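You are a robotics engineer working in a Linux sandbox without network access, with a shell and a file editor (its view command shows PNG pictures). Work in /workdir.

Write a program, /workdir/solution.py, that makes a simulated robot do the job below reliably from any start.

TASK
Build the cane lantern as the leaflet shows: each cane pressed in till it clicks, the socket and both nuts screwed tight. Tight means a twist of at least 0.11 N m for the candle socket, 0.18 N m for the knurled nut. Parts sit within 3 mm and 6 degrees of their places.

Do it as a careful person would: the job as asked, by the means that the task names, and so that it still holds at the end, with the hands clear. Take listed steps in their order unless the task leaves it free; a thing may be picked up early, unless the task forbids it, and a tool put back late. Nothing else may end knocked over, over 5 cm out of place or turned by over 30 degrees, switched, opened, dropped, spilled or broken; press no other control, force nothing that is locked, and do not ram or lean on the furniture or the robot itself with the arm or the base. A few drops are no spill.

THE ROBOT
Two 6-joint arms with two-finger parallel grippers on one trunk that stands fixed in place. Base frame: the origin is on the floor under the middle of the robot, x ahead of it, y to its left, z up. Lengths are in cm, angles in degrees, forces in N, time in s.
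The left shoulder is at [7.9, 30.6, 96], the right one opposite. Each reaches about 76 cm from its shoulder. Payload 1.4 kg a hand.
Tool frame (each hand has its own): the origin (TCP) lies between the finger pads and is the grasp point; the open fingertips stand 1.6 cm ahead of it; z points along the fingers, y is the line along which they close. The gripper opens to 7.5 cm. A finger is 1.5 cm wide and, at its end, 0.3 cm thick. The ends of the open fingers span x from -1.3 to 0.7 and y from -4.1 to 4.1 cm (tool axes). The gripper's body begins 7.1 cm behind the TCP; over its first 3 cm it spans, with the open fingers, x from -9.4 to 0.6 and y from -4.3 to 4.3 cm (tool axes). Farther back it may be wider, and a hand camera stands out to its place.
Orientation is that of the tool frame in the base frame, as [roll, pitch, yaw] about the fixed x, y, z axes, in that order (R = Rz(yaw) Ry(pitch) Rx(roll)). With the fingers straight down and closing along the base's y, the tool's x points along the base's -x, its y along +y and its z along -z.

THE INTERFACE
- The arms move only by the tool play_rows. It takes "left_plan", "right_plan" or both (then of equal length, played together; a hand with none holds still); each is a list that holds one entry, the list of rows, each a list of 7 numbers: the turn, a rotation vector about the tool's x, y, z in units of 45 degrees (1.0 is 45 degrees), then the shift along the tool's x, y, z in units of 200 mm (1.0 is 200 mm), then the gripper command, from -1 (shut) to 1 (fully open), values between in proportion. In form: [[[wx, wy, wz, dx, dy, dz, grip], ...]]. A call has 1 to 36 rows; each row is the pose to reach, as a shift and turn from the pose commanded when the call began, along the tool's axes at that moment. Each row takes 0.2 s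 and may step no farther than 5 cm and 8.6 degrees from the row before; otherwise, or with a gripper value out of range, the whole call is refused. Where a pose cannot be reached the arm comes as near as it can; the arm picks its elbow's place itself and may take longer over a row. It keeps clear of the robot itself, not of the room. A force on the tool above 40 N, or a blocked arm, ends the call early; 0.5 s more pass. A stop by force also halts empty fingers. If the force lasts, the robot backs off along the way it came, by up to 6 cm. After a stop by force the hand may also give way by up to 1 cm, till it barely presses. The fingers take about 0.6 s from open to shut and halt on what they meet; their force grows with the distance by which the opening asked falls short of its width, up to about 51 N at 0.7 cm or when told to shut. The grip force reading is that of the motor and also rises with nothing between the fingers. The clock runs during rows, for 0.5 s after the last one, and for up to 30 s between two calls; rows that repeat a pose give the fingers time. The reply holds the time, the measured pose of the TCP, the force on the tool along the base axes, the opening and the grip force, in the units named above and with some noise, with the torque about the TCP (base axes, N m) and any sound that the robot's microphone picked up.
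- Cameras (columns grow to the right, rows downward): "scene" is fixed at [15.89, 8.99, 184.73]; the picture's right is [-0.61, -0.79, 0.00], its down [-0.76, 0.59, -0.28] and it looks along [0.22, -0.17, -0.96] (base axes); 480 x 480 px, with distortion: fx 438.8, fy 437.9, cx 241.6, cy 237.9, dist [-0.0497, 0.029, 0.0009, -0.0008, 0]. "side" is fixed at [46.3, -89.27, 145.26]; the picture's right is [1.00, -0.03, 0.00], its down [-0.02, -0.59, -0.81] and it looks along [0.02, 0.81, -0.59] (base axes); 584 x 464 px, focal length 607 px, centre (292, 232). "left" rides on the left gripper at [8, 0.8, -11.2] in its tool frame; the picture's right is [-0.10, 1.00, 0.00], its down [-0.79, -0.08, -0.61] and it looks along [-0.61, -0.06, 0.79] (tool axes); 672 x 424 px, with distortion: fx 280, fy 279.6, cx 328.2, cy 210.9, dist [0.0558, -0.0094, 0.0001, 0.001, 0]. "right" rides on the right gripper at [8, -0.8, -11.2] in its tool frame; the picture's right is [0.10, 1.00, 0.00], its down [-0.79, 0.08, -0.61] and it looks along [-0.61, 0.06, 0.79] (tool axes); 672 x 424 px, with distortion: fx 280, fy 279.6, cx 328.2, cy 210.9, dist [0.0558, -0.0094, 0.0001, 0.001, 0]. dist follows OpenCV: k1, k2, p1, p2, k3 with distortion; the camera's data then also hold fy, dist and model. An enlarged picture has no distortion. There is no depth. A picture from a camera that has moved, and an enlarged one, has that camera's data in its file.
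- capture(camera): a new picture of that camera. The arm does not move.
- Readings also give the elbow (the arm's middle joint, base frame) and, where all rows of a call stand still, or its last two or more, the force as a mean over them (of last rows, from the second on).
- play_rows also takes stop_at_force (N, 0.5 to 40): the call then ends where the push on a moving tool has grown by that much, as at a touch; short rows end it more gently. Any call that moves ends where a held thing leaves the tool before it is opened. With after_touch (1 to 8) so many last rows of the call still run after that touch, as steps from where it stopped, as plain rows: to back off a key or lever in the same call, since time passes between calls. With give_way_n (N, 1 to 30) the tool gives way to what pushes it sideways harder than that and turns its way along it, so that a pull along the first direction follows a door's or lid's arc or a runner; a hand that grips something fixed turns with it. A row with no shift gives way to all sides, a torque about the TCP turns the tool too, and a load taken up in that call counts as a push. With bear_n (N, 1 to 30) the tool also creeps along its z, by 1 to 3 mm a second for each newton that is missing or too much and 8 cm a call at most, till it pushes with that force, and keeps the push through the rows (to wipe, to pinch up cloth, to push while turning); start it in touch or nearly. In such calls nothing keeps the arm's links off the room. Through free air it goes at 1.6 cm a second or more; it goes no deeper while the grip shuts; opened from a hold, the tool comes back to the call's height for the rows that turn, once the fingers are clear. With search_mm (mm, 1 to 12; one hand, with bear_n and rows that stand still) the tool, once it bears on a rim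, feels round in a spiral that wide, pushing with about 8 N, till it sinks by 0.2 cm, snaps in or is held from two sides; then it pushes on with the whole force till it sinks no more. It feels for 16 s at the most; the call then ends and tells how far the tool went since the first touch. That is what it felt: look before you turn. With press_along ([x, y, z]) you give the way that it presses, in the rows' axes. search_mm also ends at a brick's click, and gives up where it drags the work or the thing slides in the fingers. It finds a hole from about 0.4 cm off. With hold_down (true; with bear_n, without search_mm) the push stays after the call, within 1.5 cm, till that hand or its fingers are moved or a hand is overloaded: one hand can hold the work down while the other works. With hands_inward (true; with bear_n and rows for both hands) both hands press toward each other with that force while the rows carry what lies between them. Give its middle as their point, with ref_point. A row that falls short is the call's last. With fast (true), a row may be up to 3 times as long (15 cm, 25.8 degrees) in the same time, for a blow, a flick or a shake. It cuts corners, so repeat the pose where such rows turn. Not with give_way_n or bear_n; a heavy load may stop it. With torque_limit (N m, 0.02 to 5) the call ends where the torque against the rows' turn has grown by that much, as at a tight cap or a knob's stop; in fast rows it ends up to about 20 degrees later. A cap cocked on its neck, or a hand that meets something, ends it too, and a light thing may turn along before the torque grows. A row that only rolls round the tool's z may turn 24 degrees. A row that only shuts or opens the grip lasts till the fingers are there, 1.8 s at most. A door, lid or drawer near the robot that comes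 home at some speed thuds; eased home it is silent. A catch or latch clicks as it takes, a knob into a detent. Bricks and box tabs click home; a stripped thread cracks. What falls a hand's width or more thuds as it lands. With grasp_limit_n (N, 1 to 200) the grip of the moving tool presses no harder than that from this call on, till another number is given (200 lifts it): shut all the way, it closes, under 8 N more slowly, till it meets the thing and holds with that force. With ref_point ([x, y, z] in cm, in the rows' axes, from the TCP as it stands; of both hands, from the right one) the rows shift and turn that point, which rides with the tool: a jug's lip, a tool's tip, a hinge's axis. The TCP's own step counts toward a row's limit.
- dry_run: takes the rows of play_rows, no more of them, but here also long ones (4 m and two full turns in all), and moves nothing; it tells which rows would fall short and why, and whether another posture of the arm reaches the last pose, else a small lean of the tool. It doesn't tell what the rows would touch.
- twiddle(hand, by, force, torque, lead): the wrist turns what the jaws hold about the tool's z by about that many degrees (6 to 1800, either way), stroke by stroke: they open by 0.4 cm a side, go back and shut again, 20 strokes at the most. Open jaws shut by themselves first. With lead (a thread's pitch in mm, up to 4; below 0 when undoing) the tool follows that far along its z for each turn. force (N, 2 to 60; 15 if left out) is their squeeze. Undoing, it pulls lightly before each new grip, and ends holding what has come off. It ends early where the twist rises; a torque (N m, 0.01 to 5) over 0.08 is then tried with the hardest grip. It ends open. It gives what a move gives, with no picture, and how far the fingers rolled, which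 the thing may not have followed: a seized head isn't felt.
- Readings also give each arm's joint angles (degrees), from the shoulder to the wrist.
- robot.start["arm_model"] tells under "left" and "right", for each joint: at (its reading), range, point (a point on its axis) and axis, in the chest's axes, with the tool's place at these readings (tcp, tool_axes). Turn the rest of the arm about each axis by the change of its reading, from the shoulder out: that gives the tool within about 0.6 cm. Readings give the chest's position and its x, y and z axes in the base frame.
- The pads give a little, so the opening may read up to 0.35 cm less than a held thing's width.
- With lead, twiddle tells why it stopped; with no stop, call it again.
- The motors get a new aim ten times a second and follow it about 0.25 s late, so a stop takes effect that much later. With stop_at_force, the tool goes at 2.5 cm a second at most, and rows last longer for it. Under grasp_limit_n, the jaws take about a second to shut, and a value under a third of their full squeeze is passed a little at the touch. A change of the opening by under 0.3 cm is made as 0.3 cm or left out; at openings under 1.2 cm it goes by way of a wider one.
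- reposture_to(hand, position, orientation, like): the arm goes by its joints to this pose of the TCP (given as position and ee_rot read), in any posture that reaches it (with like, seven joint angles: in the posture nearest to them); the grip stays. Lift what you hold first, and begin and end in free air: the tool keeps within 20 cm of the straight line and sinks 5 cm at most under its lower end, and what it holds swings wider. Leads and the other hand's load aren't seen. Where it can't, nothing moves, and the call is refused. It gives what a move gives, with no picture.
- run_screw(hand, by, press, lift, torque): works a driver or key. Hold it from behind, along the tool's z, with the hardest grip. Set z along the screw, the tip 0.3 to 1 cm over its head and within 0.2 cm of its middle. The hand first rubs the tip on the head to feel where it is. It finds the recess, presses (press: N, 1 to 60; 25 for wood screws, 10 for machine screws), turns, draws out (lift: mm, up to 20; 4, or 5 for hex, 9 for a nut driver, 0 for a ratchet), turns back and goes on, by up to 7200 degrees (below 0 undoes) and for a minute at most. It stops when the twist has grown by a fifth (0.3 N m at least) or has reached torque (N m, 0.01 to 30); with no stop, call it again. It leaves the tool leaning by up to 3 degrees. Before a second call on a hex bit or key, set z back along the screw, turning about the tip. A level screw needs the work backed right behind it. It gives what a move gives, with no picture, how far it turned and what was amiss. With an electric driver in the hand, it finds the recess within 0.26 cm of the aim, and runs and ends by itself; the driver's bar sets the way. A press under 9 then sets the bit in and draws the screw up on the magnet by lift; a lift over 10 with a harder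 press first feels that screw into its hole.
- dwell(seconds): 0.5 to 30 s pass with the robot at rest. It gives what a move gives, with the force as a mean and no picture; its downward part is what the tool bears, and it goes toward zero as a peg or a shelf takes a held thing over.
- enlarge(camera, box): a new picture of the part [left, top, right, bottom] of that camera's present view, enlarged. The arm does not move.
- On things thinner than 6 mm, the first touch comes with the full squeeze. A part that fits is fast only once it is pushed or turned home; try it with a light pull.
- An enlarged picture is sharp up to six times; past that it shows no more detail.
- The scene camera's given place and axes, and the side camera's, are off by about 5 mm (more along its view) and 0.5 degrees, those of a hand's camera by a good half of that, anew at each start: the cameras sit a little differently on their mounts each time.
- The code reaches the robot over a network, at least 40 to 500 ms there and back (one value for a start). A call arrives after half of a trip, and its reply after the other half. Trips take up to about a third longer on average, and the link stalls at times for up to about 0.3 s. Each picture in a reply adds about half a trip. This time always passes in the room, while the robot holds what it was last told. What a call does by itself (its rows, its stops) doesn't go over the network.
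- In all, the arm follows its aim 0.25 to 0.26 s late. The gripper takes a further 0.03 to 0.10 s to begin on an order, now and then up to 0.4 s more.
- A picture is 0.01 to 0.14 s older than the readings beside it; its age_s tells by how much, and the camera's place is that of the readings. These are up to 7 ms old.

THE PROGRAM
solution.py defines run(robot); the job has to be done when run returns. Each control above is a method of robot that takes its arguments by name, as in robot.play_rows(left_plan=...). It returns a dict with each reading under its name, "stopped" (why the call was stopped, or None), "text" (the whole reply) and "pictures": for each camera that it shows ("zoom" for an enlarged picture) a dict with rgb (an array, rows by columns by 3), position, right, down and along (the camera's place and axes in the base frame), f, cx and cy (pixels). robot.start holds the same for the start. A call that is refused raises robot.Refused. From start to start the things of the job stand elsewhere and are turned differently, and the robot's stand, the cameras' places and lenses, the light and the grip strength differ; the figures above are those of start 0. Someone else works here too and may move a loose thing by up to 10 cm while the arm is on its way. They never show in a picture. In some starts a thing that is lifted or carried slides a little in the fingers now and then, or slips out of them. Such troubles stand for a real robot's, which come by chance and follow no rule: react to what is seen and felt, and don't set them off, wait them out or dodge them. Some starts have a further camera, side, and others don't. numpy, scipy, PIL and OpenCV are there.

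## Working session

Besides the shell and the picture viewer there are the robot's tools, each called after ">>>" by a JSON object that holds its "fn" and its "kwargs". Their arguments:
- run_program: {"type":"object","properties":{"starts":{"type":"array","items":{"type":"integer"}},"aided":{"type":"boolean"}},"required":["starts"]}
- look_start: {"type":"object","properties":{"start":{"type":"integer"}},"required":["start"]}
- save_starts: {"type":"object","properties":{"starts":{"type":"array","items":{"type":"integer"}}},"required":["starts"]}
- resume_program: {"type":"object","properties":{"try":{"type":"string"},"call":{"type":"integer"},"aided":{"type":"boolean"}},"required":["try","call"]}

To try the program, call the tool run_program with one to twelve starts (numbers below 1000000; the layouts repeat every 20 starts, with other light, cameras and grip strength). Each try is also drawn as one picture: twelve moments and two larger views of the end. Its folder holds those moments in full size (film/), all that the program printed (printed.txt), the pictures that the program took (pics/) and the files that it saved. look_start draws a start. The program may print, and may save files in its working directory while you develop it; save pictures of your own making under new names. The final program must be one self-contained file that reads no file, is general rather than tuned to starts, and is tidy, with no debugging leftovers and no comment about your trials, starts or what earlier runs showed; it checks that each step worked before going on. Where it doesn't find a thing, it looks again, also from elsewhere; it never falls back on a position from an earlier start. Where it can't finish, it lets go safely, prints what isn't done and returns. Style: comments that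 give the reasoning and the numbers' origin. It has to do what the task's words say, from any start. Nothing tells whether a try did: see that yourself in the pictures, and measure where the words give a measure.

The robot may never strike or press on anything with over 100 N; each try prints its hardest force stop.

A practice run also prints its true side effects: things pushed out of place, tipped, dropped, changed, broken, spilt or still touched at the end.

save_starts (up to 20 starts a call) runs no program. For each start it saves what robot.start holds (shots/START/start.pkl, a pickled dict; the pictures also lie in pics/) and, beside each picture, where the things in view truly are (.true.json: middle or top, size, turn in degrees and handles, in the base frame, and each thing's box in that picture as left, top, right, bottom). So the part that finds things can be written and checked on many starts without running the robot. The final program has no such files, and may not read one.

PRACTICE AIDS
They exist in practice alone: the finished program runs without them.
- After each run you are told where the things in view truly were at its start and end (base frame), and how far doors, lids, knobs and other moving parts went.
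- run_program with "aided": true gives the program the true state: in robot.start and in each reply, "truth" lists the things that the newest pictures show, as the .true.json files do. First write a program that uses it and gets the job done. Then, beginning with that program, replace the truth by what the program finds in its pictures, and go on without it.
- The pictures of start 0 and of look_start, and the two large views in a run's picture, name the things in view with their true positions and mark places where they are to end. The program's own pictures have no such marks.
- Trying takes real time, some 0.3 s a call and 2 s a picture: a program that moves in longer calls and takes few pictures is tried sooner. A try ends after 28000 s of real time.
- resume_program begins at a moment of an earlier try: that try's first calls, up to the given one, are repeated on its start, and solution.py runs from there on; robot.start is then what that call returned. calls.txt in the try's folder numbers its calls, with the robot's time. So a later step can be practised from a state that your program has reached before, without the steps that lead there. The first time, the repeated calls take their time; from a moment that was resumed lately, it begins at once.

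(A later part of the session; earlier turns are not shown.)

>>> {"fn": "run_program", "kwargs": {"starts": [140,141,142,143,144,145,146,147,148,149,150,151], "aided": false}}

```text
start 140: the program ran to its end; ended at 2905 s after 1384 calls; force stops 0; side effects: none; picture: runs/051_start140/film.png
truly, at the start (base frame, cm): lantern foot middle [51.2, -14.7, 79.0], turned 93.0 degrees; short candle middle [34.9, -6.6, 75.9], turned 107.0 degrees; lantern glass middle [35.3, -20.3, 77.8], turned 59.0 degrees; lantern ring middle [50.6, 6.3, 74.7], turned -74.0 degrees; candle socket middle [61.5, -27.8, 75.5], turned -55.0 degrees; lantern cane middle [39.5, 23.0, 78.7], turned -90.0 degrees; lantern cane middle [43.3, 23.0, 78.7], turned -90.0 degrees; lantern cane middle [47.1, 23.0, 78.7], turned -90.0 degrees; lantern cane middle [50.9, 23.0, 78.7], turned -90.0 degrees; lantern cane middle [54.7, 23.0, 78.7], turned -90.0 degrees; lantern cane middle [58.5, 23.0, 78.7], turned -90.0 degrees; lantern cane middle [39.5, -39.0, 78.7], turned -90.0 degrees; lantern cane middle [43.3, -39.0, 78.7], turned -90.0 degrees; lantern cane middle [47.1, -39.0, 78.7], turned -90.0 degrees; lantern cane middle [50.9, -39.0, 78.7], turned -90.0 degrees; lantern cane middle [54.7, -39.0, 78.7], turned -90.0 degrees
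truly, at the end (base frame, cm): lantern foot middle [39.9, 5.5, 79.0], turned 104.0 degrees; short candle middle [39.8, 5.6, 79.2], turned 112.0 degrees; lantern glass middle [39.8, 5.6, 79.6], turned 102.0 degrees; lantern ring middle [39.8, 5.6, 82.3], turned -76.0 degrees; candle socket middle [39.9, 5.5, 77.3], turned -12.0 degrees; lantern cane middle [43.9, 0.8, 78.7], turned -23.0 degrees; lantern cane middle [45.5, 3.0, 78.7], turned -9.0 degrees; lantern cane middle [46.1, 5.7, 78.7], turned -46.0 degrees; lantern cane middle [45.4, 8.3, 78.7], turned -106.0 degrees; lantern cane middle [43.6, 10.4, 78.7], turned -61.0 degrees; lantern cane middle [41.1, 11.6, 78.7], turned -107.0 degrees; lantern cane middle [35.9, 10.2, 78.7], turned 13.0 degrees; lantern cane middle [34.2, 8.0, 78.7], turned 28.0 degrees; lantern cane middle [33.7, 5.3, 78.7], turned 35.0 degrees; lantern cane middle [38.6, -0.6, 78.7], turned 112.0 degrees; lantern cane middle [34.3, 2.7, 78.7], turned -65.0 degrees
Setback at standing the foot ready: the ring is not where it was.
The lantern is built.

start 141: the program ran to its end; ended at 2680 s after 1336 calls; force stops 0; side effects: none; picture: runs/051_start141/film.png
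truly, at the start (base frame, cm): lantern foot middle [51.3, -3.6, 79.0], turned -24.0 degrees; short candle middle [57.0, -22.1, 75.9], turned 54.0 degrees; lantern glass middle [67.4, -5.3, 77.8], turned 1.0 degrees; lantern ring middle [45.5, 20.4, 74.7], turned -178.0 degrees; candle socket middle [34.7, -16.7, 75.5], turned -163.0 degrees; lantern cane middle [39.5, 33.0, 78.7], turned -90.0 degrees; lantern cane middle [43.3, 33.0, 78.7], turned -90.0 degrees; lantern cane middle [47.1, 33.0, 78.7], turned -90.0 degrees; lantern cane middle [50.9, 33.0, 78.7], turned -90.0 degrees; lantern cane middle [54.7, 33.0, 78.7], turned -90.0 degrees; lantern cane middle [58.5, 33.0, 78.7], turned -90.0 degrees; lantern cane middle [39.5, -29.0, 78.7], turned -90.0 degrees; lantern cane middle [43.3, -29.0, 78.7], turned -90.0 degrees; lantern cane middle [47.1, -29.0, 78.7], turned -90.0 degrees; lantern cane middle [50.9, -29.0, 78.7], turned -90.0 degrees; lantern cane middle [54.7, -29.0, 78.7], turned -90.0 degrees
truly, at the end (base frame, cm): lantern foot middle [39.7, -3.0, 79.0], turned 54.0 degrees; short candle middle [39.7, -3.0, 79.2], turned 77.0 degrees; lantern glass middle [39.8, -3.0, 79.6], turned 24.0 degrees; lantern ring middle [39.8, -3.0, 82.3], turned 105.0 degrees; candle socket middle [39.7, -3.0, 77.3], turned -117.0 degrees; lantern cane middle [34.3, -5.9, 78.7], turned 144.0 degrees; lantern cane middle [40.9, 3.1, 78.7], turned 167.0 degrees; lantern cane middle [33.5, -3.2, 78.7], turned 140.0 degrees; lantern cane middle [38.1, 3.0, 78.7], turned 62.0 degrees; lantern cane middle [34.0, -0.5, 78.7], turned -117.0 degrees; lantern cane middle [35.7, 1.7, 78.7], turned 137.0 degrees; lantern cane middle [45.2, 0.0, 78.7], turned -179.0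 degrees; lantern cane middle [45.9, -2.7, 78.7], turned -127.0 degrees; lantern cane middle [45.4, -5.4, 78.7], turned 144.0 degrees; lantern cane middle [43.8, -7.6, 78.7], turned -96.0 degrees; lantern cane middle [41.4, -8.9, 78.7], turned -111.0 degrees
The lantern is built.

start 142: the program ran to its end; ended at 2457 s after 1450 calls; force stops 0; side effects: none; picture: runs/051_start142/film.png
truly, at the start (base frame, cm): lantern foot middle [53.2, 1.5, 79.0], turned 5.0 degrees; short candle middle [47.2, -39.2, 75.9], turned -145.0 degrees; lantern glass middle [77.6, -25.2, 77.8], turned 21.0 degrees; lantern ring middle [38.2, 21.6, 74.7], turned -14.0 degrees; candle socket middle [50.3, -12.6, 75.5], turned -38.0 degrees; lantern cane middle [39.5, 33.0, 78.7], turned -90.0 degrees; lantern cane middle [43.3, 33.0, 78.7], turned -90.0 degrees; lantern cane middle [47.1, 33.0, 78.7], turned -90.0 degrees; lantern cane middle [50.9, 33.0, 78.7], turned -90.0 degrees; lantern cane middle [54.7, 33.0, 78.7], turned -90.0 degrees; lantern cane middle [58.5, 33.0, 78.7], turned -90.0 degrees; lantern cane middle [39.5, -29.0, 78.7], turned -90.0 degrees; lantern cane middle [43.3, -29.0, 78.7], turned -90.0 degrees; lantern cane middle [47.1, -29.0, 78.7], turned -90.0 degrees; lantern cane middle [50.9, -29.0, 78.7], turned -90.0 degrees; lantern cane middle [54.7, -29.0, 78.7], turned -90.0 degrees
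truly, at the end (base frame, cm): lantern foot middle [38.0, -9.7, 79.0], turned 28.0 degrees; short candle middle [38.0, -9.7, 79.2], turned -107.0 degrees; lantern glass middle [38.0, -9.7, 79.6], turned 87.0 degrees; lantern ring middle [38.0, -9.8, 82.3], turned -23.0 degrees; candle socket middle [38.0, -9.7, 77.3], turned 6.0 degrees; lantern cane middle [41.7, -4.7, 78.7], turned 179.0 degrees; lantern cane middle [31.8, -10.0, 78.7], turned 126.0 degrees; lantern cane middle [39.1, -3.6, 78.7], turned 158.0 degrees; lantern cane middle [32.3, -7.3, 78.7], turned 149.0 degrees; lantern cane middle [36.4, -3.8, 78.7], turned 55.0 degrees; lantern cane middle [33.9, -5.1, 78.7], turned 123.0 degrees; lantern cane middle [44.2, -9.5, 78.7], turned 164.0 degrees; lantern cane middle [43.7, -12.2, 78.7], turned 149.0 degrees; lantern cane middle [42.1, -14.4, 78.7], turned -114.0 degrees; lantern cane middle [39.6, -15.7, 78.7], turned -119.0 degrees; lantern cane middle [36.9, -15.8, 78.7], turned -129.0 degrees
The lantern is built.

start 143: the program ran to its end; ended at 2349 s after 1300 calls; force stops 0; side effects: none; picture: runs/051_start143/film.png
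truly, at the start (base frame, cm): lantern foot middle [50.3, -11.6, 79.0], turned -107.0 degrees; short candle middle [28.7, -7.9, 75.9], turned 103.0 degrees; lantern glass middle [48.3, -30.0, 77.8], turned 99.0 degrees; lantern ring middle [44.7, 10.2, 74.7], turned -81.0 degrees; candle socket middle [30.9, -22.6, 75.5], turned -147.0 degrees; lantern cane middle [34.5, 23.0, 78.7], turned -90.0 degrees; lantern cane middle [38.3, 23.0, 78.7], turned -90.0 degrees; lantern cane middle [42.1, 23.0, 78.7], turned -90.0 degrees; lantern cane middle [45.9, 23.0, 78.7], turned -90.0 degrees; lantern cane middle [49.7, 23.0, 78.7], turned -90.0 degrees; lantern cane middle [53.5, 23.0, 78.7], turned -90.0 degrees; lantern cane middle [34.5, -39.0, 78.7], turned -90.0 degrees; lantern cane middle [38.3, -39.0, 78.7], turned -90.0 degrees; lantern cane middle [42.1, -39.0, 78.7], turned -90.0 degrees; lantern cane middle [45.9, -39.0, 78.7], turned -90.0 degrees; lantern cane middle [49.7, -39.0, 78.7], turned -90.0 degrees
truly, at the end (base frame, cm): lantern foot middle [35.9, 7.6, 79.0], turned -4.0 degrees; short candle middle [35.9, 7.5, 79.2], turned 92.0 degrees; lantern glass middle [35.9, 7.5, 79.6], turned 141.0 degrees; lantern ring middle [35.9, 7.5, 82.3], turned -30.0 degrees; candle socket middle [35.9, 7.6, 77.3], turned -55.0 degrees; lantern cane middle [41.7, 9.8, 78.7], turned 34.0 degrees; lantern cane middle [40.1, 12.1, 78.7], turned -90.0 degrees; lantern cane middle [37.7, 13.5, 78.7], turned -64.0 degrees; lantern cane middle [35.0, 13.7, 78.7], turned -49.0 degrees; lantern cane middle [32.4, 12.7, 78.7], turned -87.0 degrees; lantern cane middle [30.6, 10.6, 78.7], turned -38.0 degrees; lantern cane middle [41.3, 4.5, 78.7], turned -82.0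 degrees; lantern cane middle [39.4, 2.4, 78.7], turned 3.0 degrees; lantern cane middle [36.9, 1.4, 78.7], turned 16.0 degrees; lantern cane middle [30.2, 5.3, 78.7], turned -80.0 degrees; lantern cane middle [34.1, 1.6, 78.7], turned 131.0 degrees
The lantern is built.

start 144: the program ran to its end; ended at 2629 s after 1356 calls; force stops 0; side effects: none; picture: runs/051_start144/film.png
truly, at the start (base frame, cm): lantern foot middle [50.5, 5.4, 79.0], turned 34.0 degrees; short candle middle [34.5, 9.2, 75.9], turned 40.0 degrees; lantern glass middle [60.1, -29.7, 77.8], turned -117.0 degrees; lantern ring middle [38.1, 28.1, 74.7], turned -70.0 degrees; candle socket middle [36.6, -29.2, 75.5], turned -47.0 degrees; lantern cane middle [34.5, 43.0, 78.7], turned -90.0 degrees; lantern cane middle [38.3, 43.0, 78.7], turned -90.0 degrees; lantern cane middle [42.1, 43.0, 78.7], turned -90.0 degrees; lantern cane middle [45.9, 43.0, 78.7], turned -90.0 degrees; lantern cane middle [49.7, 43.0, 78.7], turned -90.0 degrees; lantern cane middle [53.5, 43.0, 78.7], turned -90.0 degrees; lantern cane middle [34.5, -19.0, 78.7], turned -90.0 degrees; lantern cane middle [38.3, -19.0, 78.7], turned -90.0 degrees; lantern cane middle [42.1, -19.0, 78.7], turned -90.0 degrees; lantern cane middle [45.9, -19.0, 78.7], turned -90.0 degrees; lantern cane middle [49.7, -19.0, 78.7], turned -90.0 degrees
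truly, at the end (base frame, cm): lantern foot middle [37.0, -3.6, 79.0], turned -6.0 degrees; short candle middle [37.1, -3.6, 79.2], turned 12.0 degrees; lantern glass middle [37.0, -3.7, 79.6], turned -76.0 degrees; lantern ring middle [37.0, -3.6, 82.3], turned -161.0 degrees; candle socket middle [37.0, -3.6, 77.3], turned 61.0 degrees; lantern cane middle [42.9, -1.5, 78.7], turned -102.0 degrees; lantern cane middle [41.4, 0.8, 78.7], turned 166.0 degrees; lantern cane middle [39.0, 2.3, 78.7], turned 152.0 degrees; lantern cane middle [36.3, 2.6, 78.7], turned -171.0 degrees; lantern cane middle [31.8, -0.3, 78.7], turned -122.0 degrees; lantern cane middle [33.7, 1.6, 78.7], turned -156.0 degrees; lantern cane middle [42.3, -6.9, 78.7], turned 136.0 degrees; lantern cane middle [40.3, -8.8, 78.7], turned -101.0 degrees; lantern cane middle [37.7, -9.8, 78.7], turned -120.0 degrees; lantern cane middle [35.0, -9.5, 78.7], turned -122.0 degrees; lantern cane middle [31.2, -5.7, 78.7], turned 159.0 degrees
The lantern is built.

start 145: the program ran to its end; ended at 2771 s after 1335 calls; force stops 0; side effects: none; picture: runs/051_start145/film.png
truly, at the start (base frame, cm): lantern foot middle [52.9, 0.9, 79.0], turned -93.0 degrees; short candle middle [58.4, -22.6, 75.9], turned 48.0 degrees; lantern glass middle [48.3, -12.7, 77.8], turned -12.0 degrees; lantern ring middle [42.7, 20.9, 74.7], turned -84.0 degrees; candle socket middle [37.7, 5.9, 75.5], turned -76.0 degrees; lantern cane middle [39.5, 33.0, 78.7], turned -90.0 degrees; lantern cane middle [43.3, 33.0, 78.7], turned -90.0 degrees; lantern cane middle [47.1, 33.0, 78.7], turned -90.0 degrees; lantern cane middle [50.9, 33.0, 78.7], turned -90.0 degrees; lantern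 cane middle [54.7, 33.0, 78.7], turned -90.0 degrees; lantern cane middle [58.5, 33.0, 78.7], turned -90.0 degrees; lantern cane middle [39.5, -29.0, 78.7], turned -90.0 degrees; lantern cane middle [43.3, -29.0, 78.7], turned -90.0 degrees; lantern cane middle [47.1, -29.0, 78.7], turned -90.0 degrees; lantern cane middle [50.9, -29.0, 78.7], turned -90.0 degrees; lantern cane middle [54.7, -29.0, 78.7], turned -90.0 degrees
truly, at the end (base frame, cm): lantern foot middle [39.9, 2.7, 79.0], turned -160.0 degrees; short candle middle [39.9, 2.7, 79.2], turned 85.0 degrees; lantern glass middle [39.8, 2.6, 79.6], turned 9.0 degrees; lantern ring middle [39.9, 2.6, 82.3], turned -134.0 degrees; candle socket middle [39.9, 2.7, 77.3], turned -34.0 degrees; lantern cane middle [44.2, 7.2, 78.7], turned 171.0 degrees; lantern cane middle [41.8, 8.6, 78.7], turned 171.0 degrees; lantern cane middle [39.1, 8.8, 78.7], turned 172.0 degrees; lantern cane middle [33.7, 3.3, 78.7], turned -92.0 degrees; lantern cane middle [36.5, 7.9, 78.7], turned 67.0 degrees; lantern cane middle [34.6, 5.9, 78.7], turned 155.0 degrees; lantern cane middle [46.1, 2.1, 78.7], turned 138.0 degrees; lantern cane middle [45.2, -0.5, 78.7], turned -76.0 degrees; lantern cane middle [43.3, -2.5, 78.7], turned -108.0 degrees; lantern cane middle [40.7, -3.5, 78.7], turned -97.0 degrees; lantern cane middle [38.0, -3.2, 78.7], turned -145.0 degrees
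Setback at tightening nut 2: the fingers missed the nut 2.
The lantern is built.

start 146: the program ran to its end; ended at 2637 s after 1272 calls; force stops 0; side effects: none; picture: runs/051_start146/film.png
truly, at the start (base frame, cm): lantern foot middle [60.4, -16.3, 79.0], turned -175.0 degrees; short candle middle [46.0, -14.2, 75.9], turned -165.0 degrees; lantern glass middle [39.0, -43.7, 77.8], turned -145.0 degrees; lantern ring middle [56.9, 12.3, 74.7], turned 50.0 degrees; candle socket middle [39.0, -3.7, 75.5], turned -86.0 degrees; lantern cane middle [39.5, 28.0, 78.7], turned -90.0 degrees; lantern cane middle [43.3, 28.0, 78.7], turned -90.0 degrees; lantern cane middle [47.1, 28.0, 78.7], turned -90.0 degrees; lantern cane middle [50.9, 28.0, 78.7], turned -90.0 degrees; lantern cane middle [54.7, 28.0, 78.7], turned -90.0 degrees; lantern cane middle [58.5, 28.0, 78.7], turned -90.0 degrees; lantern cane middle [39.5, -34.0, 78.7], turned -90.0 degrees; lantern cane middle [43.3, -34.0, 78.7], turned -90.0 degrees; lantern cane middle [47.1, -34.0, 78.7], turned -90.0 degrees; lantern cane middle [50.9, -34.0, 78.7], turned -90.0 degrees; lantern cane middle [54.7, -34.0, 78.7], turned -90.0 degrees
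truly, at the end (base frame, cm): lantern foot middle [41.2, 12.7, 79.0], turned 129.0 degrees; short candle middle [41.2, 12.7, 79.2], turned -140.0 degrees; lantern glass middle [41.2, 12.7, 79.6], turned -82.0 degrees; lantern ring middle [41.3, 12.7, 82.3], turned 52.0 degrees; candle socket middle [41.2, 12.7, 77.3], turned -1.0 degrees; lantern cane middle [46.8, 10.1, 78.7], turned -6.0 degrees; lantern cane middle [47.4, 12.8, 78.7], turned 9.0 degrees; lantern cane middle [46.8, 15.5, 78.7], turned 39.0 degrees; lantern cane middle [45.0, 17.6, 78.7], turned -66.0 degrees; lantern cane middle [42.5, 18.8, 78.7], turned -66.0 degrees; lantern cane middle [39.7, 18.7, 78.7], turned -74.0 degrees; lantern cane middle [35.6, 15.3, 78.7], turned -76.0 degrees; lantern cane middle [42.7, 6.7, 78.7], turned -5.0 degrees; lantern cane middle [35.0, 12.6, 78.7], turned -52.0 degrees; lantern cane middle [39.9, 6.6, 78.7], turned -14.0 degrees; lantern cane middle [35.6, 9.9, 78.7], turned 0.0 degrees
The lantern is built.

start 147: the program ran to its end; ended at 2517 s after 1540 calls; force stops 0; side effects: none; picture: runs/051_start147/film.png
truly, at the start (base frame, cm): lantern foot middle [63.1, -4.2, 79.0], turned -84.0 degrees; short candle middle [41.3, -10.5, 75.9], turned 122.0 degrees; lantern glass middle [41.7, -28.8, 77.8], turned -131.0 degrees; lantern ring middle [47.8, 28.5, 74.7], turned -60.0 degrees; candle socket middle [39.7, 2.5, 75.5], turned -81.0 degrees; lantern cane middle [39.5, 43.0, 78.7], turned -90.0 degrees; lantern cane middle [43.3, 43.0, 78.7], turned -90.0 degrees; lantern cane middle [47.1, 43.0, 78.7], turned -90.0 degrees; lantern cane middle [50.9, 43.0, 78.7], turned -90.0 degrees; lantern cane middle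 [54.7, 43.0, 78.7], turned -90.0 degrees; lantern cane middle [58.5, 43.0, 78.7], turned -90.0 degrees; lantern cane middle [39.5, -19.0, 78.7], turned -90.0 degrees; lantern cane middle [43.3, -19.0, 78.7], turned -90.0 degrees; lantern cane middle [47.1, -19.0, 78.7], turned -90.0 degrees; lantern cane middle [50.9, -19.0, 78.7], turned -90.0 degrees; lantern cane middle [54.7, -19.0, 78.7], turned -90.0 degrees
truly, at the end (base frame, cm): lantern foot middle [38.9, 3.6, 79.0], turned -89.0 degrees; short candle middle [38.9, 3.6, 79.2], turned 130.0 degrees; lantern glass middle [38.9, 3.6, 79.6], turned -85.0 degrees; lantern ring middle [38.9, 3.7, 82.3], turned -115.0 degrees; candle socket middle [38.9, 3.6, 77.3], turned -21.0 degrees; lantern cane middle [43.8, -0.1, 78.7], turned 139.0 degrees; lantern cane middle [41.7, -1.9, 78.7], turned -178.0 degrees; lantern cane middle [45.0, 2.4, 78.7], turned -122.0 degrees; lantern cane middle [44.9, 5.1, 78.7], turned -78.0 degrees; lantern cane middle [43.7, 7.6, 78.7], turned 154.0 degrees; lantern cane middle [41.5, 9.3, 78.7], turned -127.0 degrees; lantern cane middle [36.1, 9.2, 78.7], turned 0.0 degrees; lantern cane middle [34.0, 7.4, 78.7], turned -84.0 degrees; lantern cane middle [32.8, 4.9, 78.7], turned -75.0 degrees; lantern cane middle [32.9, 2.1, 78.7], turned -63.0 degrees; lantern cane middle [36.3, -2.0, 78.7], turned 143.0 degrees
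Setback at the ring: the ring is not where it was.
The lantern is built.

start 148: the program ran to its end; ended at 2766 s after 1395 calls; force stops 0; side effects: none; picture: runs/051_start148/film.png
truly, at the start (base frame, cm): lantern foot middle [47.6, -6.7, 79.0], turned 90.0 degrees; short candle middle [44.2, -23.9, 75.9], turned 68.0 degrees; lantern glass middle [62.5, -21.3, 77.8], turned 66.0 degrees; lantern ring middle [41.6, 14.9, 74.7], turned -77.0 degrees; candle socket middle [36.9, -23.8, 75.5], turned 134.0 degrees; lantern cane middle [39.5, 28.0, 78.7], turned -90.0 degrees; lantern cane middle [43.3, 28.0, 78.7], turned -90.0 degrees; lantern cane middle [47.1, 28.0, 78.7], turned -90.0 degrees; lantern cane middle [50.9, 28.0, 78.7], turned -90.0 degrees; lantern cane middle [54.7, 28.0, 78.7], turned -90.0 degrees; lantern cane middle [58.5, 28.0, 78.7], turned -90.0 degrees; lantern cane middle [39.5, -34.0, 78.7], turned -90.0 degrees; lantern cane middle [43.3, -34.0, 78.7], turned -90.0 degrees; lantern cane middle [47.1, -34.0, 78.7], turned -90.0 degrees; lantern cane middle [50.9, -34.0, 78.7], turned -90.0 degrees; lantern cane middle [54.7, -34.0, 78.7], turned -90.0 degrees
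truly, at the end (base frame, cm): lantern foot middle [39.3, -8.2, 79.0], turned 28.0 degrees; short candle middle [39.3, -8.2, 79.2], turned 79.0 degrees; lantern glass middle [39.4, -8.2, 79.6], turned 92.0 degrees; lantern ring middle [39.4, -8.2, 82.3], turned -101.0 degrees; candle socket middle [39.3, -8.2, 77.3], turned 137.0 degrees; lantern cane middle [43.0, -3.2, 78.7], turned 176.0 degrees; lantern cane middle [33.1, -8.4, 78.7], turned -135.0 degrees; lantern cane middle [40.5, -2.1, 78.7], turned -77.0 degrees; lantern cane middle [33.7, -5.7, 78.7], turned -132.0 degrees; lantern cane middle [37.7, -2.2, 78.7], turned -176.0 degrees; lantern cane middle [35.3, -3.4, 78.7], turned 133.0 degrees; lantern cane middle [45.5, -8.0, 78.7], turned -64.0 degrees; lantern cane middle [45.0, -10.7, 78.7], turned -47.0 degrees; lantern cane middle [43.3, -12.9, 78.7], turned 18.0 degrees; lantern cane middle [40.9, -14.2, 78.7], turned -32.0 degrees; lantern cane middle [38.1, -14.3, 78.7], turned 3.0 degrees
Setback at the candle: the candle is not where it was.
The lantern is built.

start 149: the program ran to its end; ended at 2358 s after 1358 calls; force stops 0; side effects: none; picture: runs/051_start149/film.png
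truly, at the start (base frame, cm): lantern foot middle [49.0, -5.1, 79.0], turned -78.0 degrees; short candle middle [41.1, -25.1, 75.9], turned -176.0 degrees; lantern glass middle [64.1, 2.7, 77.8], turned -30.0 degrees; lantern ring middle [43.0, 15.0, 74.7], turned -90.0 degrees; candle socket middle [54.3, -20.6, 75.5], turned -34.0 degrees; lantern cane middle [39.5, 28.0, 78.7], turned -90.0 degrees; lantern cane middle [43.3, 28.0, 78.7], turned -90.0 degrees; lantern cane middle [47.1, 28.0, 78.7], turned -90.0 degrees; lantern cane middle [50.9, 28.0, 78.7], turned -90.0 degrees; lantern cane middle [54.7, 28.0, 78.7], turned -90.0 degrees; lantern cane middle [58.5, 28.0, 78.7], turned -90.0 degrees; lantern cane middle [39.5, -34.0, 78.7], turned -90.0 degrees; lantern cane middle [43.3, -34.0, 78.7], turned -90.0 degrees; lantern cane middle [47.1, -34.0, 78.7], turned -90.0 degrees; lantern cane middle [50.9, -34.0, 78.7], turned -90.0 degrees; lantern cane middle [54.7, -34.0, 78.7], turned -90.0 degrees
truly, at the end (base frame, cm): lantern foot middle [39.3, -8.1, 79.0], turned -138.0 degrees; short candle middle [39.3, -8.1, 79.2], turned -144.0 degrees; lantern glass middle [39.2, -8.1, 79.6], turned -80.0 degrees; lantern ring middle [39.2, -8.1, 82.3], turned -87.0 degrees; candle socket middle [39.3, -8.1, 77.3], turned -17.0 degrees; lantern cane middle [33.3, -9.9, 78.7], turned -114.0 degrees; lantern cane middle [41.6, -2.4, 78.7], turned -89.0 degrees; lantern cane middle [33.2, -7.1, 78.7], turned -134.0 degrees; lantern cane middle [38.9, -1.9, 78.7], turned -70.0 degrees; lantern cane middle [34.2, -4.6, 78.7], turned 4.0 degrees; lantern cane middle [36.3, -2.7, 78.7], turned -144.0 degrees; lantern cane middle [45.2, -6.4, 78.7],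 turned -48.0 degrees; lantern cane middle [45.4, -9.2, 78.7], turned -18.0 degrees; lantern cane middle [44.3, -11.7, 78.7], turned 33.0 degrees; lantern cane middle [42.3, -13.6, 78.7], turned -14.0 degrees; lantern cane middle [39.6, -14.3, 78.7], turned 3.0 degrees
The lantern is built.

start 150: the program ran to its end; ended at 402 s after 207 calls; force stops 0; side effects: none; picture: runs/051_start150/film.png
truly, at the start (base frame, cm): lantern foot middle [52.7, -12.8, 79.0], turned -30.0 degrees; short candle middle [67.4, -29.6, 75.9], turned 67.0 degrees; lantern glass middle [61.9, 3.6, 77.8], turned -151.0 degrees; lantern ring middle [42.7, 10.0, 74.7], turned 96.0 degrees; candle socket middle [31.7, -17.9, 75.5], turned 70.0 degrees; lantern cane middle [34.5, 23.0, 78.7], turned -90.0 degrees; lantern cane middle [38.3, 23.0, 78.7], turned -90.0 degrees; lantern cane middle [42.1, 23.0, 78.7], turned -90.0 degrees; lantern cane middle [45.9, 23.0, 78.7], turned -90.0 degrees; lantern cane middle [49.7, 23.0, 78.7], turned -90.0 degrees; lantern cane middle [53.5, 23.0, 78.7], turned -90.0 degrees; lantern cane middle [34.5, -39.0, 78.7], turned -90.0 degrees; lantern cane middle [38.3, -39.0, 78.7], turned -90.0 degrees; lantern cane middle [42.1, -39.0, 78.7], turned -90.0 degrees; lantern cane middle [45.9, -39.0, 78.7], turned -90.0 degrees; lantern cane middle [49.7, -39.0, 78.7], turned -90.0 degrees
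truly, at the end (base frame, cm): lantern foot middle [35.3, 4.0, 79.0], turned 0.0 degrees; short candle middle [67.4, -29.6, 75.9], turned 67.0 degrees; lantern glass middle [61.9, 3.6, 77.8], turned -151.0 degrees; lantern ring middle [67.1, 27.1, 74.7], turned 96.0 degrees; candle socket middle [31.7, -17.9, 75.5], turned 70.0 degrees; lantern cane middle [34.5, 23.0, 78.7], turned -90.0 degrees; lantern cane middle [38.3, 23.0, 78.7], turned -90.0 degrees; lantern cane middle [42.1, 23.0, 78.7], turned -90.0 degrees; lantern cane middle [45.9, 23.0, 78.7], turned -90.0 degrees; lantern cane middle [49.7, 23.0, 78.7], turned -90.0 degrees; lantern cane middle [53.5, 23.0, 78.7], turned -90.0 degrees; lantern cane middle [34.5, -39.0, 78.7], turned -90.0 degrees; lantern cane middle [38.3, -39.0, 78.7], turned -90.0 degrees; lantern cane middle [42.1, -39.0, 78.7], turned -90.0 degrees; lantern cane middle [45.9, -39.0, 78.7], turned -90.0 degrees; lantern cane middle [49.7, -39.0, 78.7], turned -90.0 degrees
Setback at starting the socket: the socket is not where it was.
Setback at starting the socket: the socket is not where it was.
Setback at starting the socket: the socket is not where it was.
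Setback at starting the socket: the socket is not where it was.
Setback at starting the socket: the socket is not where it was.
Setback at starting the socket: the socket is not where it was.
Setback at starting the socket: the socket is not where it was.
Stopped because the socket is not where it was.  Not done: starting the socket, tightening the socket, the candle, the glass, cane 1, cane 2, cane 3, cane 4, cane 5, cane 6, cane 7, cane 8, cane 9, cane 10, cane 11, cane 12, the ring, starting nut 1, tightening nut 1, starting nut 2, tightening nut 2.

start 151: the program ran to its end; ended at 2345 s after 1340 calls; force stops 0; side effects: none; picture: runs/051_start151/film.png
truly, at the start (base frame, cm): lantern foot middle [53.9, 2.4, 79.0], turned -88.0 degrees; short candle middle [67.3, 2.4, 75.9], turned 14.0 degrees; lantern glass middle [51.9, -35.3, 77.8], turned -154.0 degrees; lantern ring middle [41.2, 21.8, 74.7], turned -89.0 degrees; candle socket middle [49.3, -14.7, 75.5], turned -66.0 degrees; lantern cane middle [39.5, 33.0, 78.7], turned -90.0 degrees; lantern cane middle [43.3, 33.0, 78.7], turned -90.0 degrees; lantern cane middle [47.1, 33.0, 78.7], turned -90.0 degrees; lantern cane middle [50.9, 33.0, 78.7], turned -90.0 degrees; lantern cane middle [54.7, 33.0, 78.7], turned -90.0 degrees; lantern cane middle [58.5, 33.0, 78.7], turned -90.0 degrees; lantern cane middle [39.5, -29.0, 78.7], turned -90.0 degrees; lantern cane middle [43.3, -29.0, 78.7], turned -90.0 degrees; lantern cane middle [47.1, -29.0, 78.7], turned -90.0 degrees; lantern cane middle [50.9, -29.0, 78.7], turned -90.0 degrees; lantern cane middle [54.7, -29.0, 78.7], turned -90.0 degrees
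truly, at the end (base frame, cm): lantern foot middle [38.4, -9.1, 79.0], turned -141.0 degrees; short candle middle [38.4, -9.1, 79.2], turned -29.0 degrees; lantern glass middle [38.3, -9.0, 79.6], turned -107.0 degrees; lantern ring middle [38.4, -9.1, 82.3], turned -115.0 degrees; candle socket middle [38.4, -9.1, 77.3], turned -18.0 degrees; lantern cane middle [32.4, -10.5, 78.7], turned 130.0 degrees; lantern cane middle [41.0, -3.4, 78.7], turned 175.0 degrees; lantern cane middle [32.4, -7.8, 78.7], turned 130.0 degrees; lantern cane middle [38.3, -2.9, 78.7], turned -171.0 degrees; lantern cane middle [33.5, -5.3, 78.7], turned -125.0 degrees; lantern cane middle [35.7, -3.5, 78.7], turned -147.0 degrees; lantern cane middle [44.5, -7.6, 78.7], turned 175.0 degrees; lantern cane middle [44.5, -10.4, 78.7], turned 160.0 degrees; lantern cane middle [43.3, -12.9, 78.7], turned 130.0 degrees; lantern cane middle [41.2, -14.6, 78.7], turned -109.0 degrees; lantern cane middle [38.5, -15.3, 78.7], turned -118.0 degrees
The lantern is built.
```

```bash
cd /workdir; d=runs/051_start150; sed -n '112,207p' $d/calls.txt | awk '{printf "%s:%s ", $1,$4} END{print ""}'; ls $d/pics/*.png | wc -l; ls $d/pics/*.png | tail -90 | xargs -n1 basename | tr '\n' ' '
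```

```text
112:play_rows 113:play_rows 114:play_rows 115:play_rows 116:play_rows 117:play_rows 118:play_rows 119:play_rows 120:enlarge 121:play_rows 122:enlarge 123:play_rows 124:capture 125:enlarge 126:enlarge 127:enlarge 128:enlarge 129:enlarge 130:enlarge 131:enlarge 132:enlarge 133:play_rows 134:enlarge 135:play_rows 136:enlarge 137:play_rows 138:capture 139:enlarge 140:enlarge 141:enlarge 142:enlarge 143:enlarge 144:enlarge 145:enlarge 146:enlarge 147:play_rows 148:enlarge 149:play_rows 150:enlarge 151:play_rows 152:capture 153:enlarge 154:enlarge 155:enlarge 156:enlarge 157:enlarge 158:enlarge 159:enlarge 160:enlarge 161:play_rows 162:enlarge 163:play_rows 164:enlarge 165:play_rows 166:capture 167:enlarge 168:enlarge 169:enlarge 170:enlarge 171:enlarge 172:enlarge 173:enlarge 174:enlarge 175:play_rows 176:enlarge 177:play_rows 178:enlarge 179:play_rows 180:capture 181:enlarge 182:enlarge 183:enlarge 184:enlarge 185:enlarge 186:enlarge 187:enlarge 188:enlarge 189:play_rows 190:enlarge 191:play_rows 192:enlarge 193:play_rows 194:capture 195:enlarge 196:enlarge 197:enlarge 198:enlarge 199:enlarge 200:enlarge 201:enlarge 202:enlarge 203:play_rows 204:enlarge 205:play_rows 206:enlarge 207:play_rows 
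116
048_zoom.png 053_zoom.png 055_zoom.png 058_zoom.png 060_zoom.png 063_zoom.png 065_zoom.png 068_zoom.png 071_zoom.png 073_zoom.png 076_zoom.png 078_zoom.png 081_zoom.png 083_zoom.png 086_zoom.png 090_zoom.png 094_zoom.png 098_zoom.png 109_zoom.png 121_zoom.png 125_zoom.png 135_zoom.png 147_zoom.png 149_zoom.png 151_scene.png 152_zoom.png 153_zoom.png 154_zoom.png 155_zoom.png 156_zoom.png 157_zoom.png 158_zoom.png 159_zoom.png 161_zoom.png 163_zoom.png 166_scene.png 167_zoom.png 168_zoom.png 169_zoom.png 170_zoom.png 171_zoom.png 172_zoom.png 173_zoom.png 174_zoom.png 176_zoom.png 178_zoom.png 181_scene.png 182_zoom.png 183_zoom.png 184_zoom.png 185_zoom.png 186_zoom.png 187_zoom.png 188_zoom.png 189_zoom.png 191_zoom.png 193_zoom.png 195_scene.png 196_zoom.png 197_zoom.png 198_zoom.png 199_zoom.png 200_zoom.png 201_zoom.png 202_zoom.png 203_zoom.png 205_zoom.png 207_zoom.png 209_scene.png 210_zoom.png 211_zoom.png 212_zoom.png 213_zoom.png 214_zoom.png 215_zoom.png 216_zoom.png 217_zoom.png 219_zoom.png 221_zoom.png 223_scene.png 224_zoom.png 225_zoom.png 226_zoom.png 227_zoom.png 228_zoom.png 229_zoom.png 230_zoom.png 231_zoom.png 233_zoom.png 235_zoom.png 
```

View /workdir/runs/051_start150/film.png

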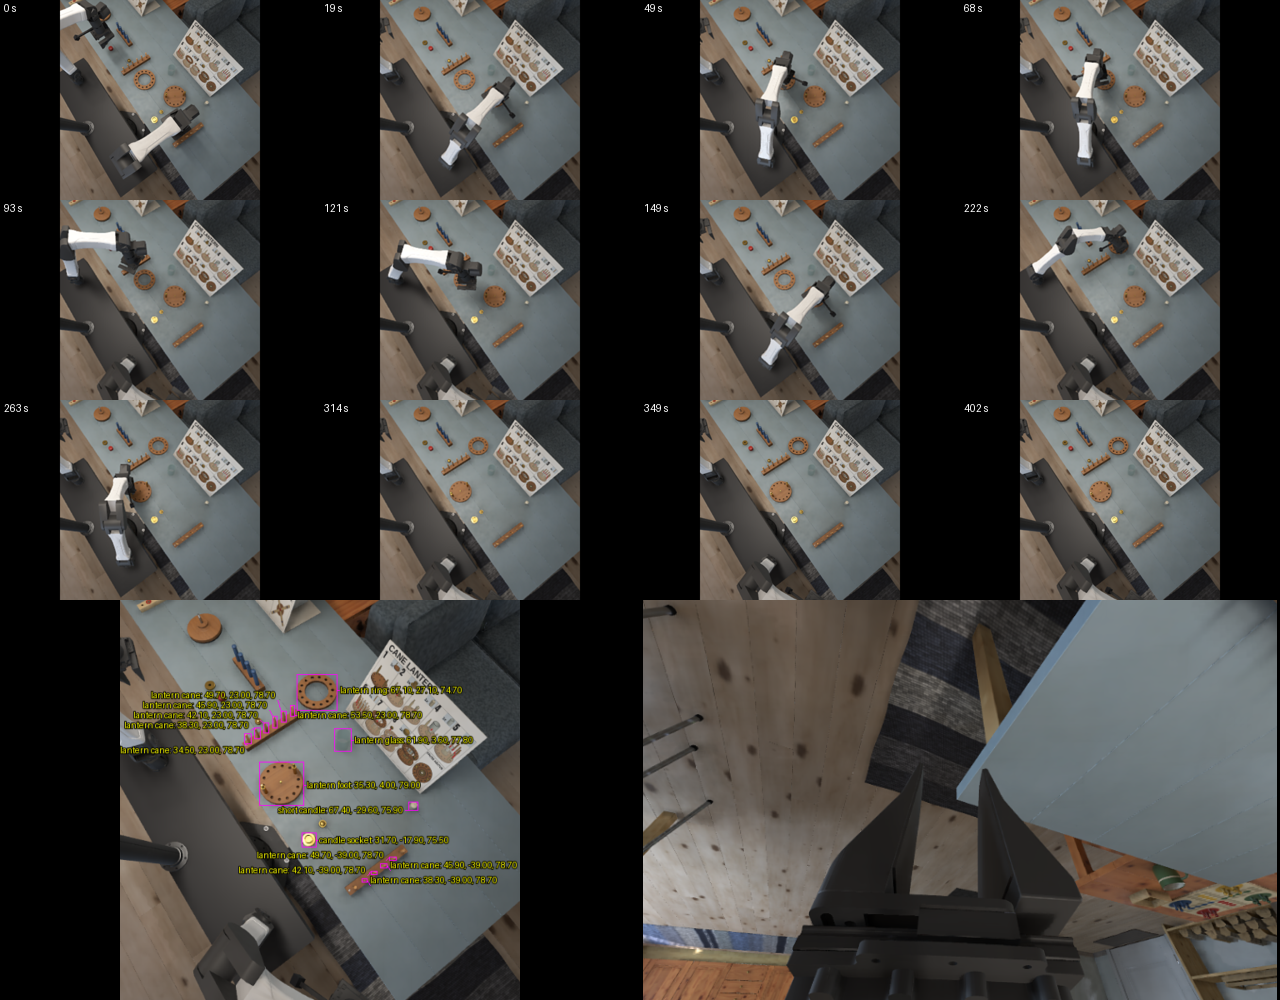

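```bash
cd /workdir && md5sum solution.py && ls runs | tail -14 && ls runs/051_start150 && cat runs/051_start150/printed.txt && ls runs/051_start150/pics | tail -60 | tr '\n' ' '
```

```text
59375cc0fbb3021e0f5317484e9e71de  solution.py
049_start130
050_start130
051_start140
051_start141
051_start142
051_start143
051_start144
051_start145
051_start146
051_start147
051_start148
051_start149
051_start150
051_start151
calls.txt
film
film.png
pics
printed.txt
solution.py
Setback at starting the socket: the socket is not where it was.
Setback at starting the socket: the socket is not where it was.
Setback at starting the socket: the socket is not where it was.
Setback at starting the socket: the socket is not where it was.
Setback at starting the socket: the socket is not where it was.
Setback at starting the socket: the socket is not where it was.
Setback at starting the socket: the socket is not where it was.
Stopped because the socket is not where it was.  Not done: starting the socket, tightening the socket, the candle, the glass, cane 1, cane 2, cane 3, cane 4, cane 5, cane 6, cane 7, cane 8, cane 9, cane 10, cane 11, cane 12, the ring, starting nut 1, tightening nut 1, starting nut 2, tightening nut 2.
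198_zoom.json 198_zoom.png 199_zoom.json 199_zoom.png 200_zoom.json 200_zoom.png 201_zoom.json 201_zoom.png 202_zoom.json 202_zoom.png 203_zoom.json 203_zoom.png 205_zoom.json 205_zoom.png 207_zoom.json 207_zoom.png 209_scene.json 209_scene.png 210_zoom.json 210_zoom.png 211_zoom.json 211_zoom.png 212_zoom.json 212_zoom.png 213_zoom.json 213_zoom.png 214_zoom.json 214_zoom.png 215_zoom.json 215_zoom.png 216_zoom.json 216_zoom.png 217_zoom.json 217_zoom.png 219_zoom.json 219_zoom.png 221_zoom.json 221_zoom.png 223_scene.json 223_scene.png 224_zoom.json 224_zoom.png 225_zoom.json 225_zoom.png 226_zoom.json 226_zoom.png 227_zoom.json 227_zoom.png 228_zoom.json 228_zoom.png 229_zoom.json 229_zoom.png 230_zoom.json 230_zoom.png 231_zoom.json 231_zoom.png 233_zoom.json 233_zoom.png 235_zoom.json 235_zoom.png 
```

```bash
cd /workdir && cat lib.py && cat mont.py && wc -l src/*.py
```

```text
import glob,pickle,sys,time,json,os
for _f in sorted(glob.glob('/workdir/src/[a-x]_*.py')): exec(compile(open(_f).read(),_f,'exec'))
np.set_printoptions(precision=2,suppress=True,linewidth=160)
def tilt_of(T): return np.degrees(np.arccos(np.clip(T[2, 2], -1, 1)))
def overlay(fit,im=None):
    im=fit.view.rgb[...,::-1].copy() if im is None else im
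    for c in fit.view.gripper:
        p=fit.view.project(c);cv2.polylines(im,[np.int32(p[ConvexHull(p).vertices])],True,(255,128,0),1)
    if hasattr(fit,'on_edge'):
      for p,o in zip(fit.pixels,fit.on_edge): cv2.circle(im,tuple(np.int32(p*16)),12,(0,255,0) if o else (0,0,255),-1,cv2.LINE_AA,4)
    return im
class FakeRobot:
    def __init__(s,st): s.start=st
def scatter(series,xr,yr,title='',size=(440,300)):
    im=np.full((size[1],size[0],3),255,np.uint8);X=lambda x:int((x-xr[0])/(xr[1]-xr[0])*size[0]);Y=lambda y:int((yr[1]-y)/(yr[1]-yr[0])*size[1])
    cv2.line(im,(0,Y(0)),(size[0],Y(0)),(150,)*3);cv2.line(im,(X(0),0),(X(0),size[1]),(150,)*3);cv2.rectangle(im,(0,0),(size[0]-1,size[1]-1),(0,0,0))
    for (xs,ys),c in zip(series,[(255,0,0),(0,0,255),(0,160,0),(0,0,0)]):
        for x,y in zip(xs,ys): cv2.circle(im,(X(x),Y(y)),2,c,-1)
    cv2.putText(im,'%s x%s y%s'%(title,xr,yr),(4,14),0,.45,(0,0,0));return im
def loadpic(base):
    p=json.load(open(base+'.json'));p['rgb']=cv2.imread(base+'.png')[...,::-1].copy();return p
def scene_set(run,n):
    d='/workdir/runs/%s/pics/'%run
    return [View(loadpic(d+'%03d_scene'%n))]+[View(loadpic(d+'%03d_zoom'%k)) for k in range(n+1,n+9)]
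import sys, numpy as np
from PIL import Image, ImageDraw
def mont(files, out, cols=2, scale=1.0, label=True):
    ims=[Image.open(f).convert('RGB') for f in files]
    if scale!=1: ims=[i.resize((int(i.width*scale),int(i.height*scale)),Image.LANCZOS) for i in ims]
    w=max(i.width for i in ims);h=max(i.height for i in ims)
    rows=(len(ims)+cols-1)//cols
    M=Image.new('RGB',(w*cols,h*rows))
    for k,i in enumerate(ims):
        if label: ImageDraw.Draw(i).text((3,3),files[k].split('/')[-1] if 'shots' not in files[k] else files[k],fill=(255,255,0))
        M.paste(i,((k%cols)*w,(k//cols)*h))
    M.save(out)
if __name__=='__main__':
    mont(sys.argv[4:],sys.argv[1],int(sys.argv[2]),float(sys.argv[3]))
   106 src/a_geom.py
   136 src/b_parts.py
    81 src/c_view.py
   160 src/d_fit.py
   312 src/e_arm.py
   177 src/f_survey.py
   378 src/g_bench.py
   372 src/h_hands.py
   427 src/i_build.py
  2149 total
```

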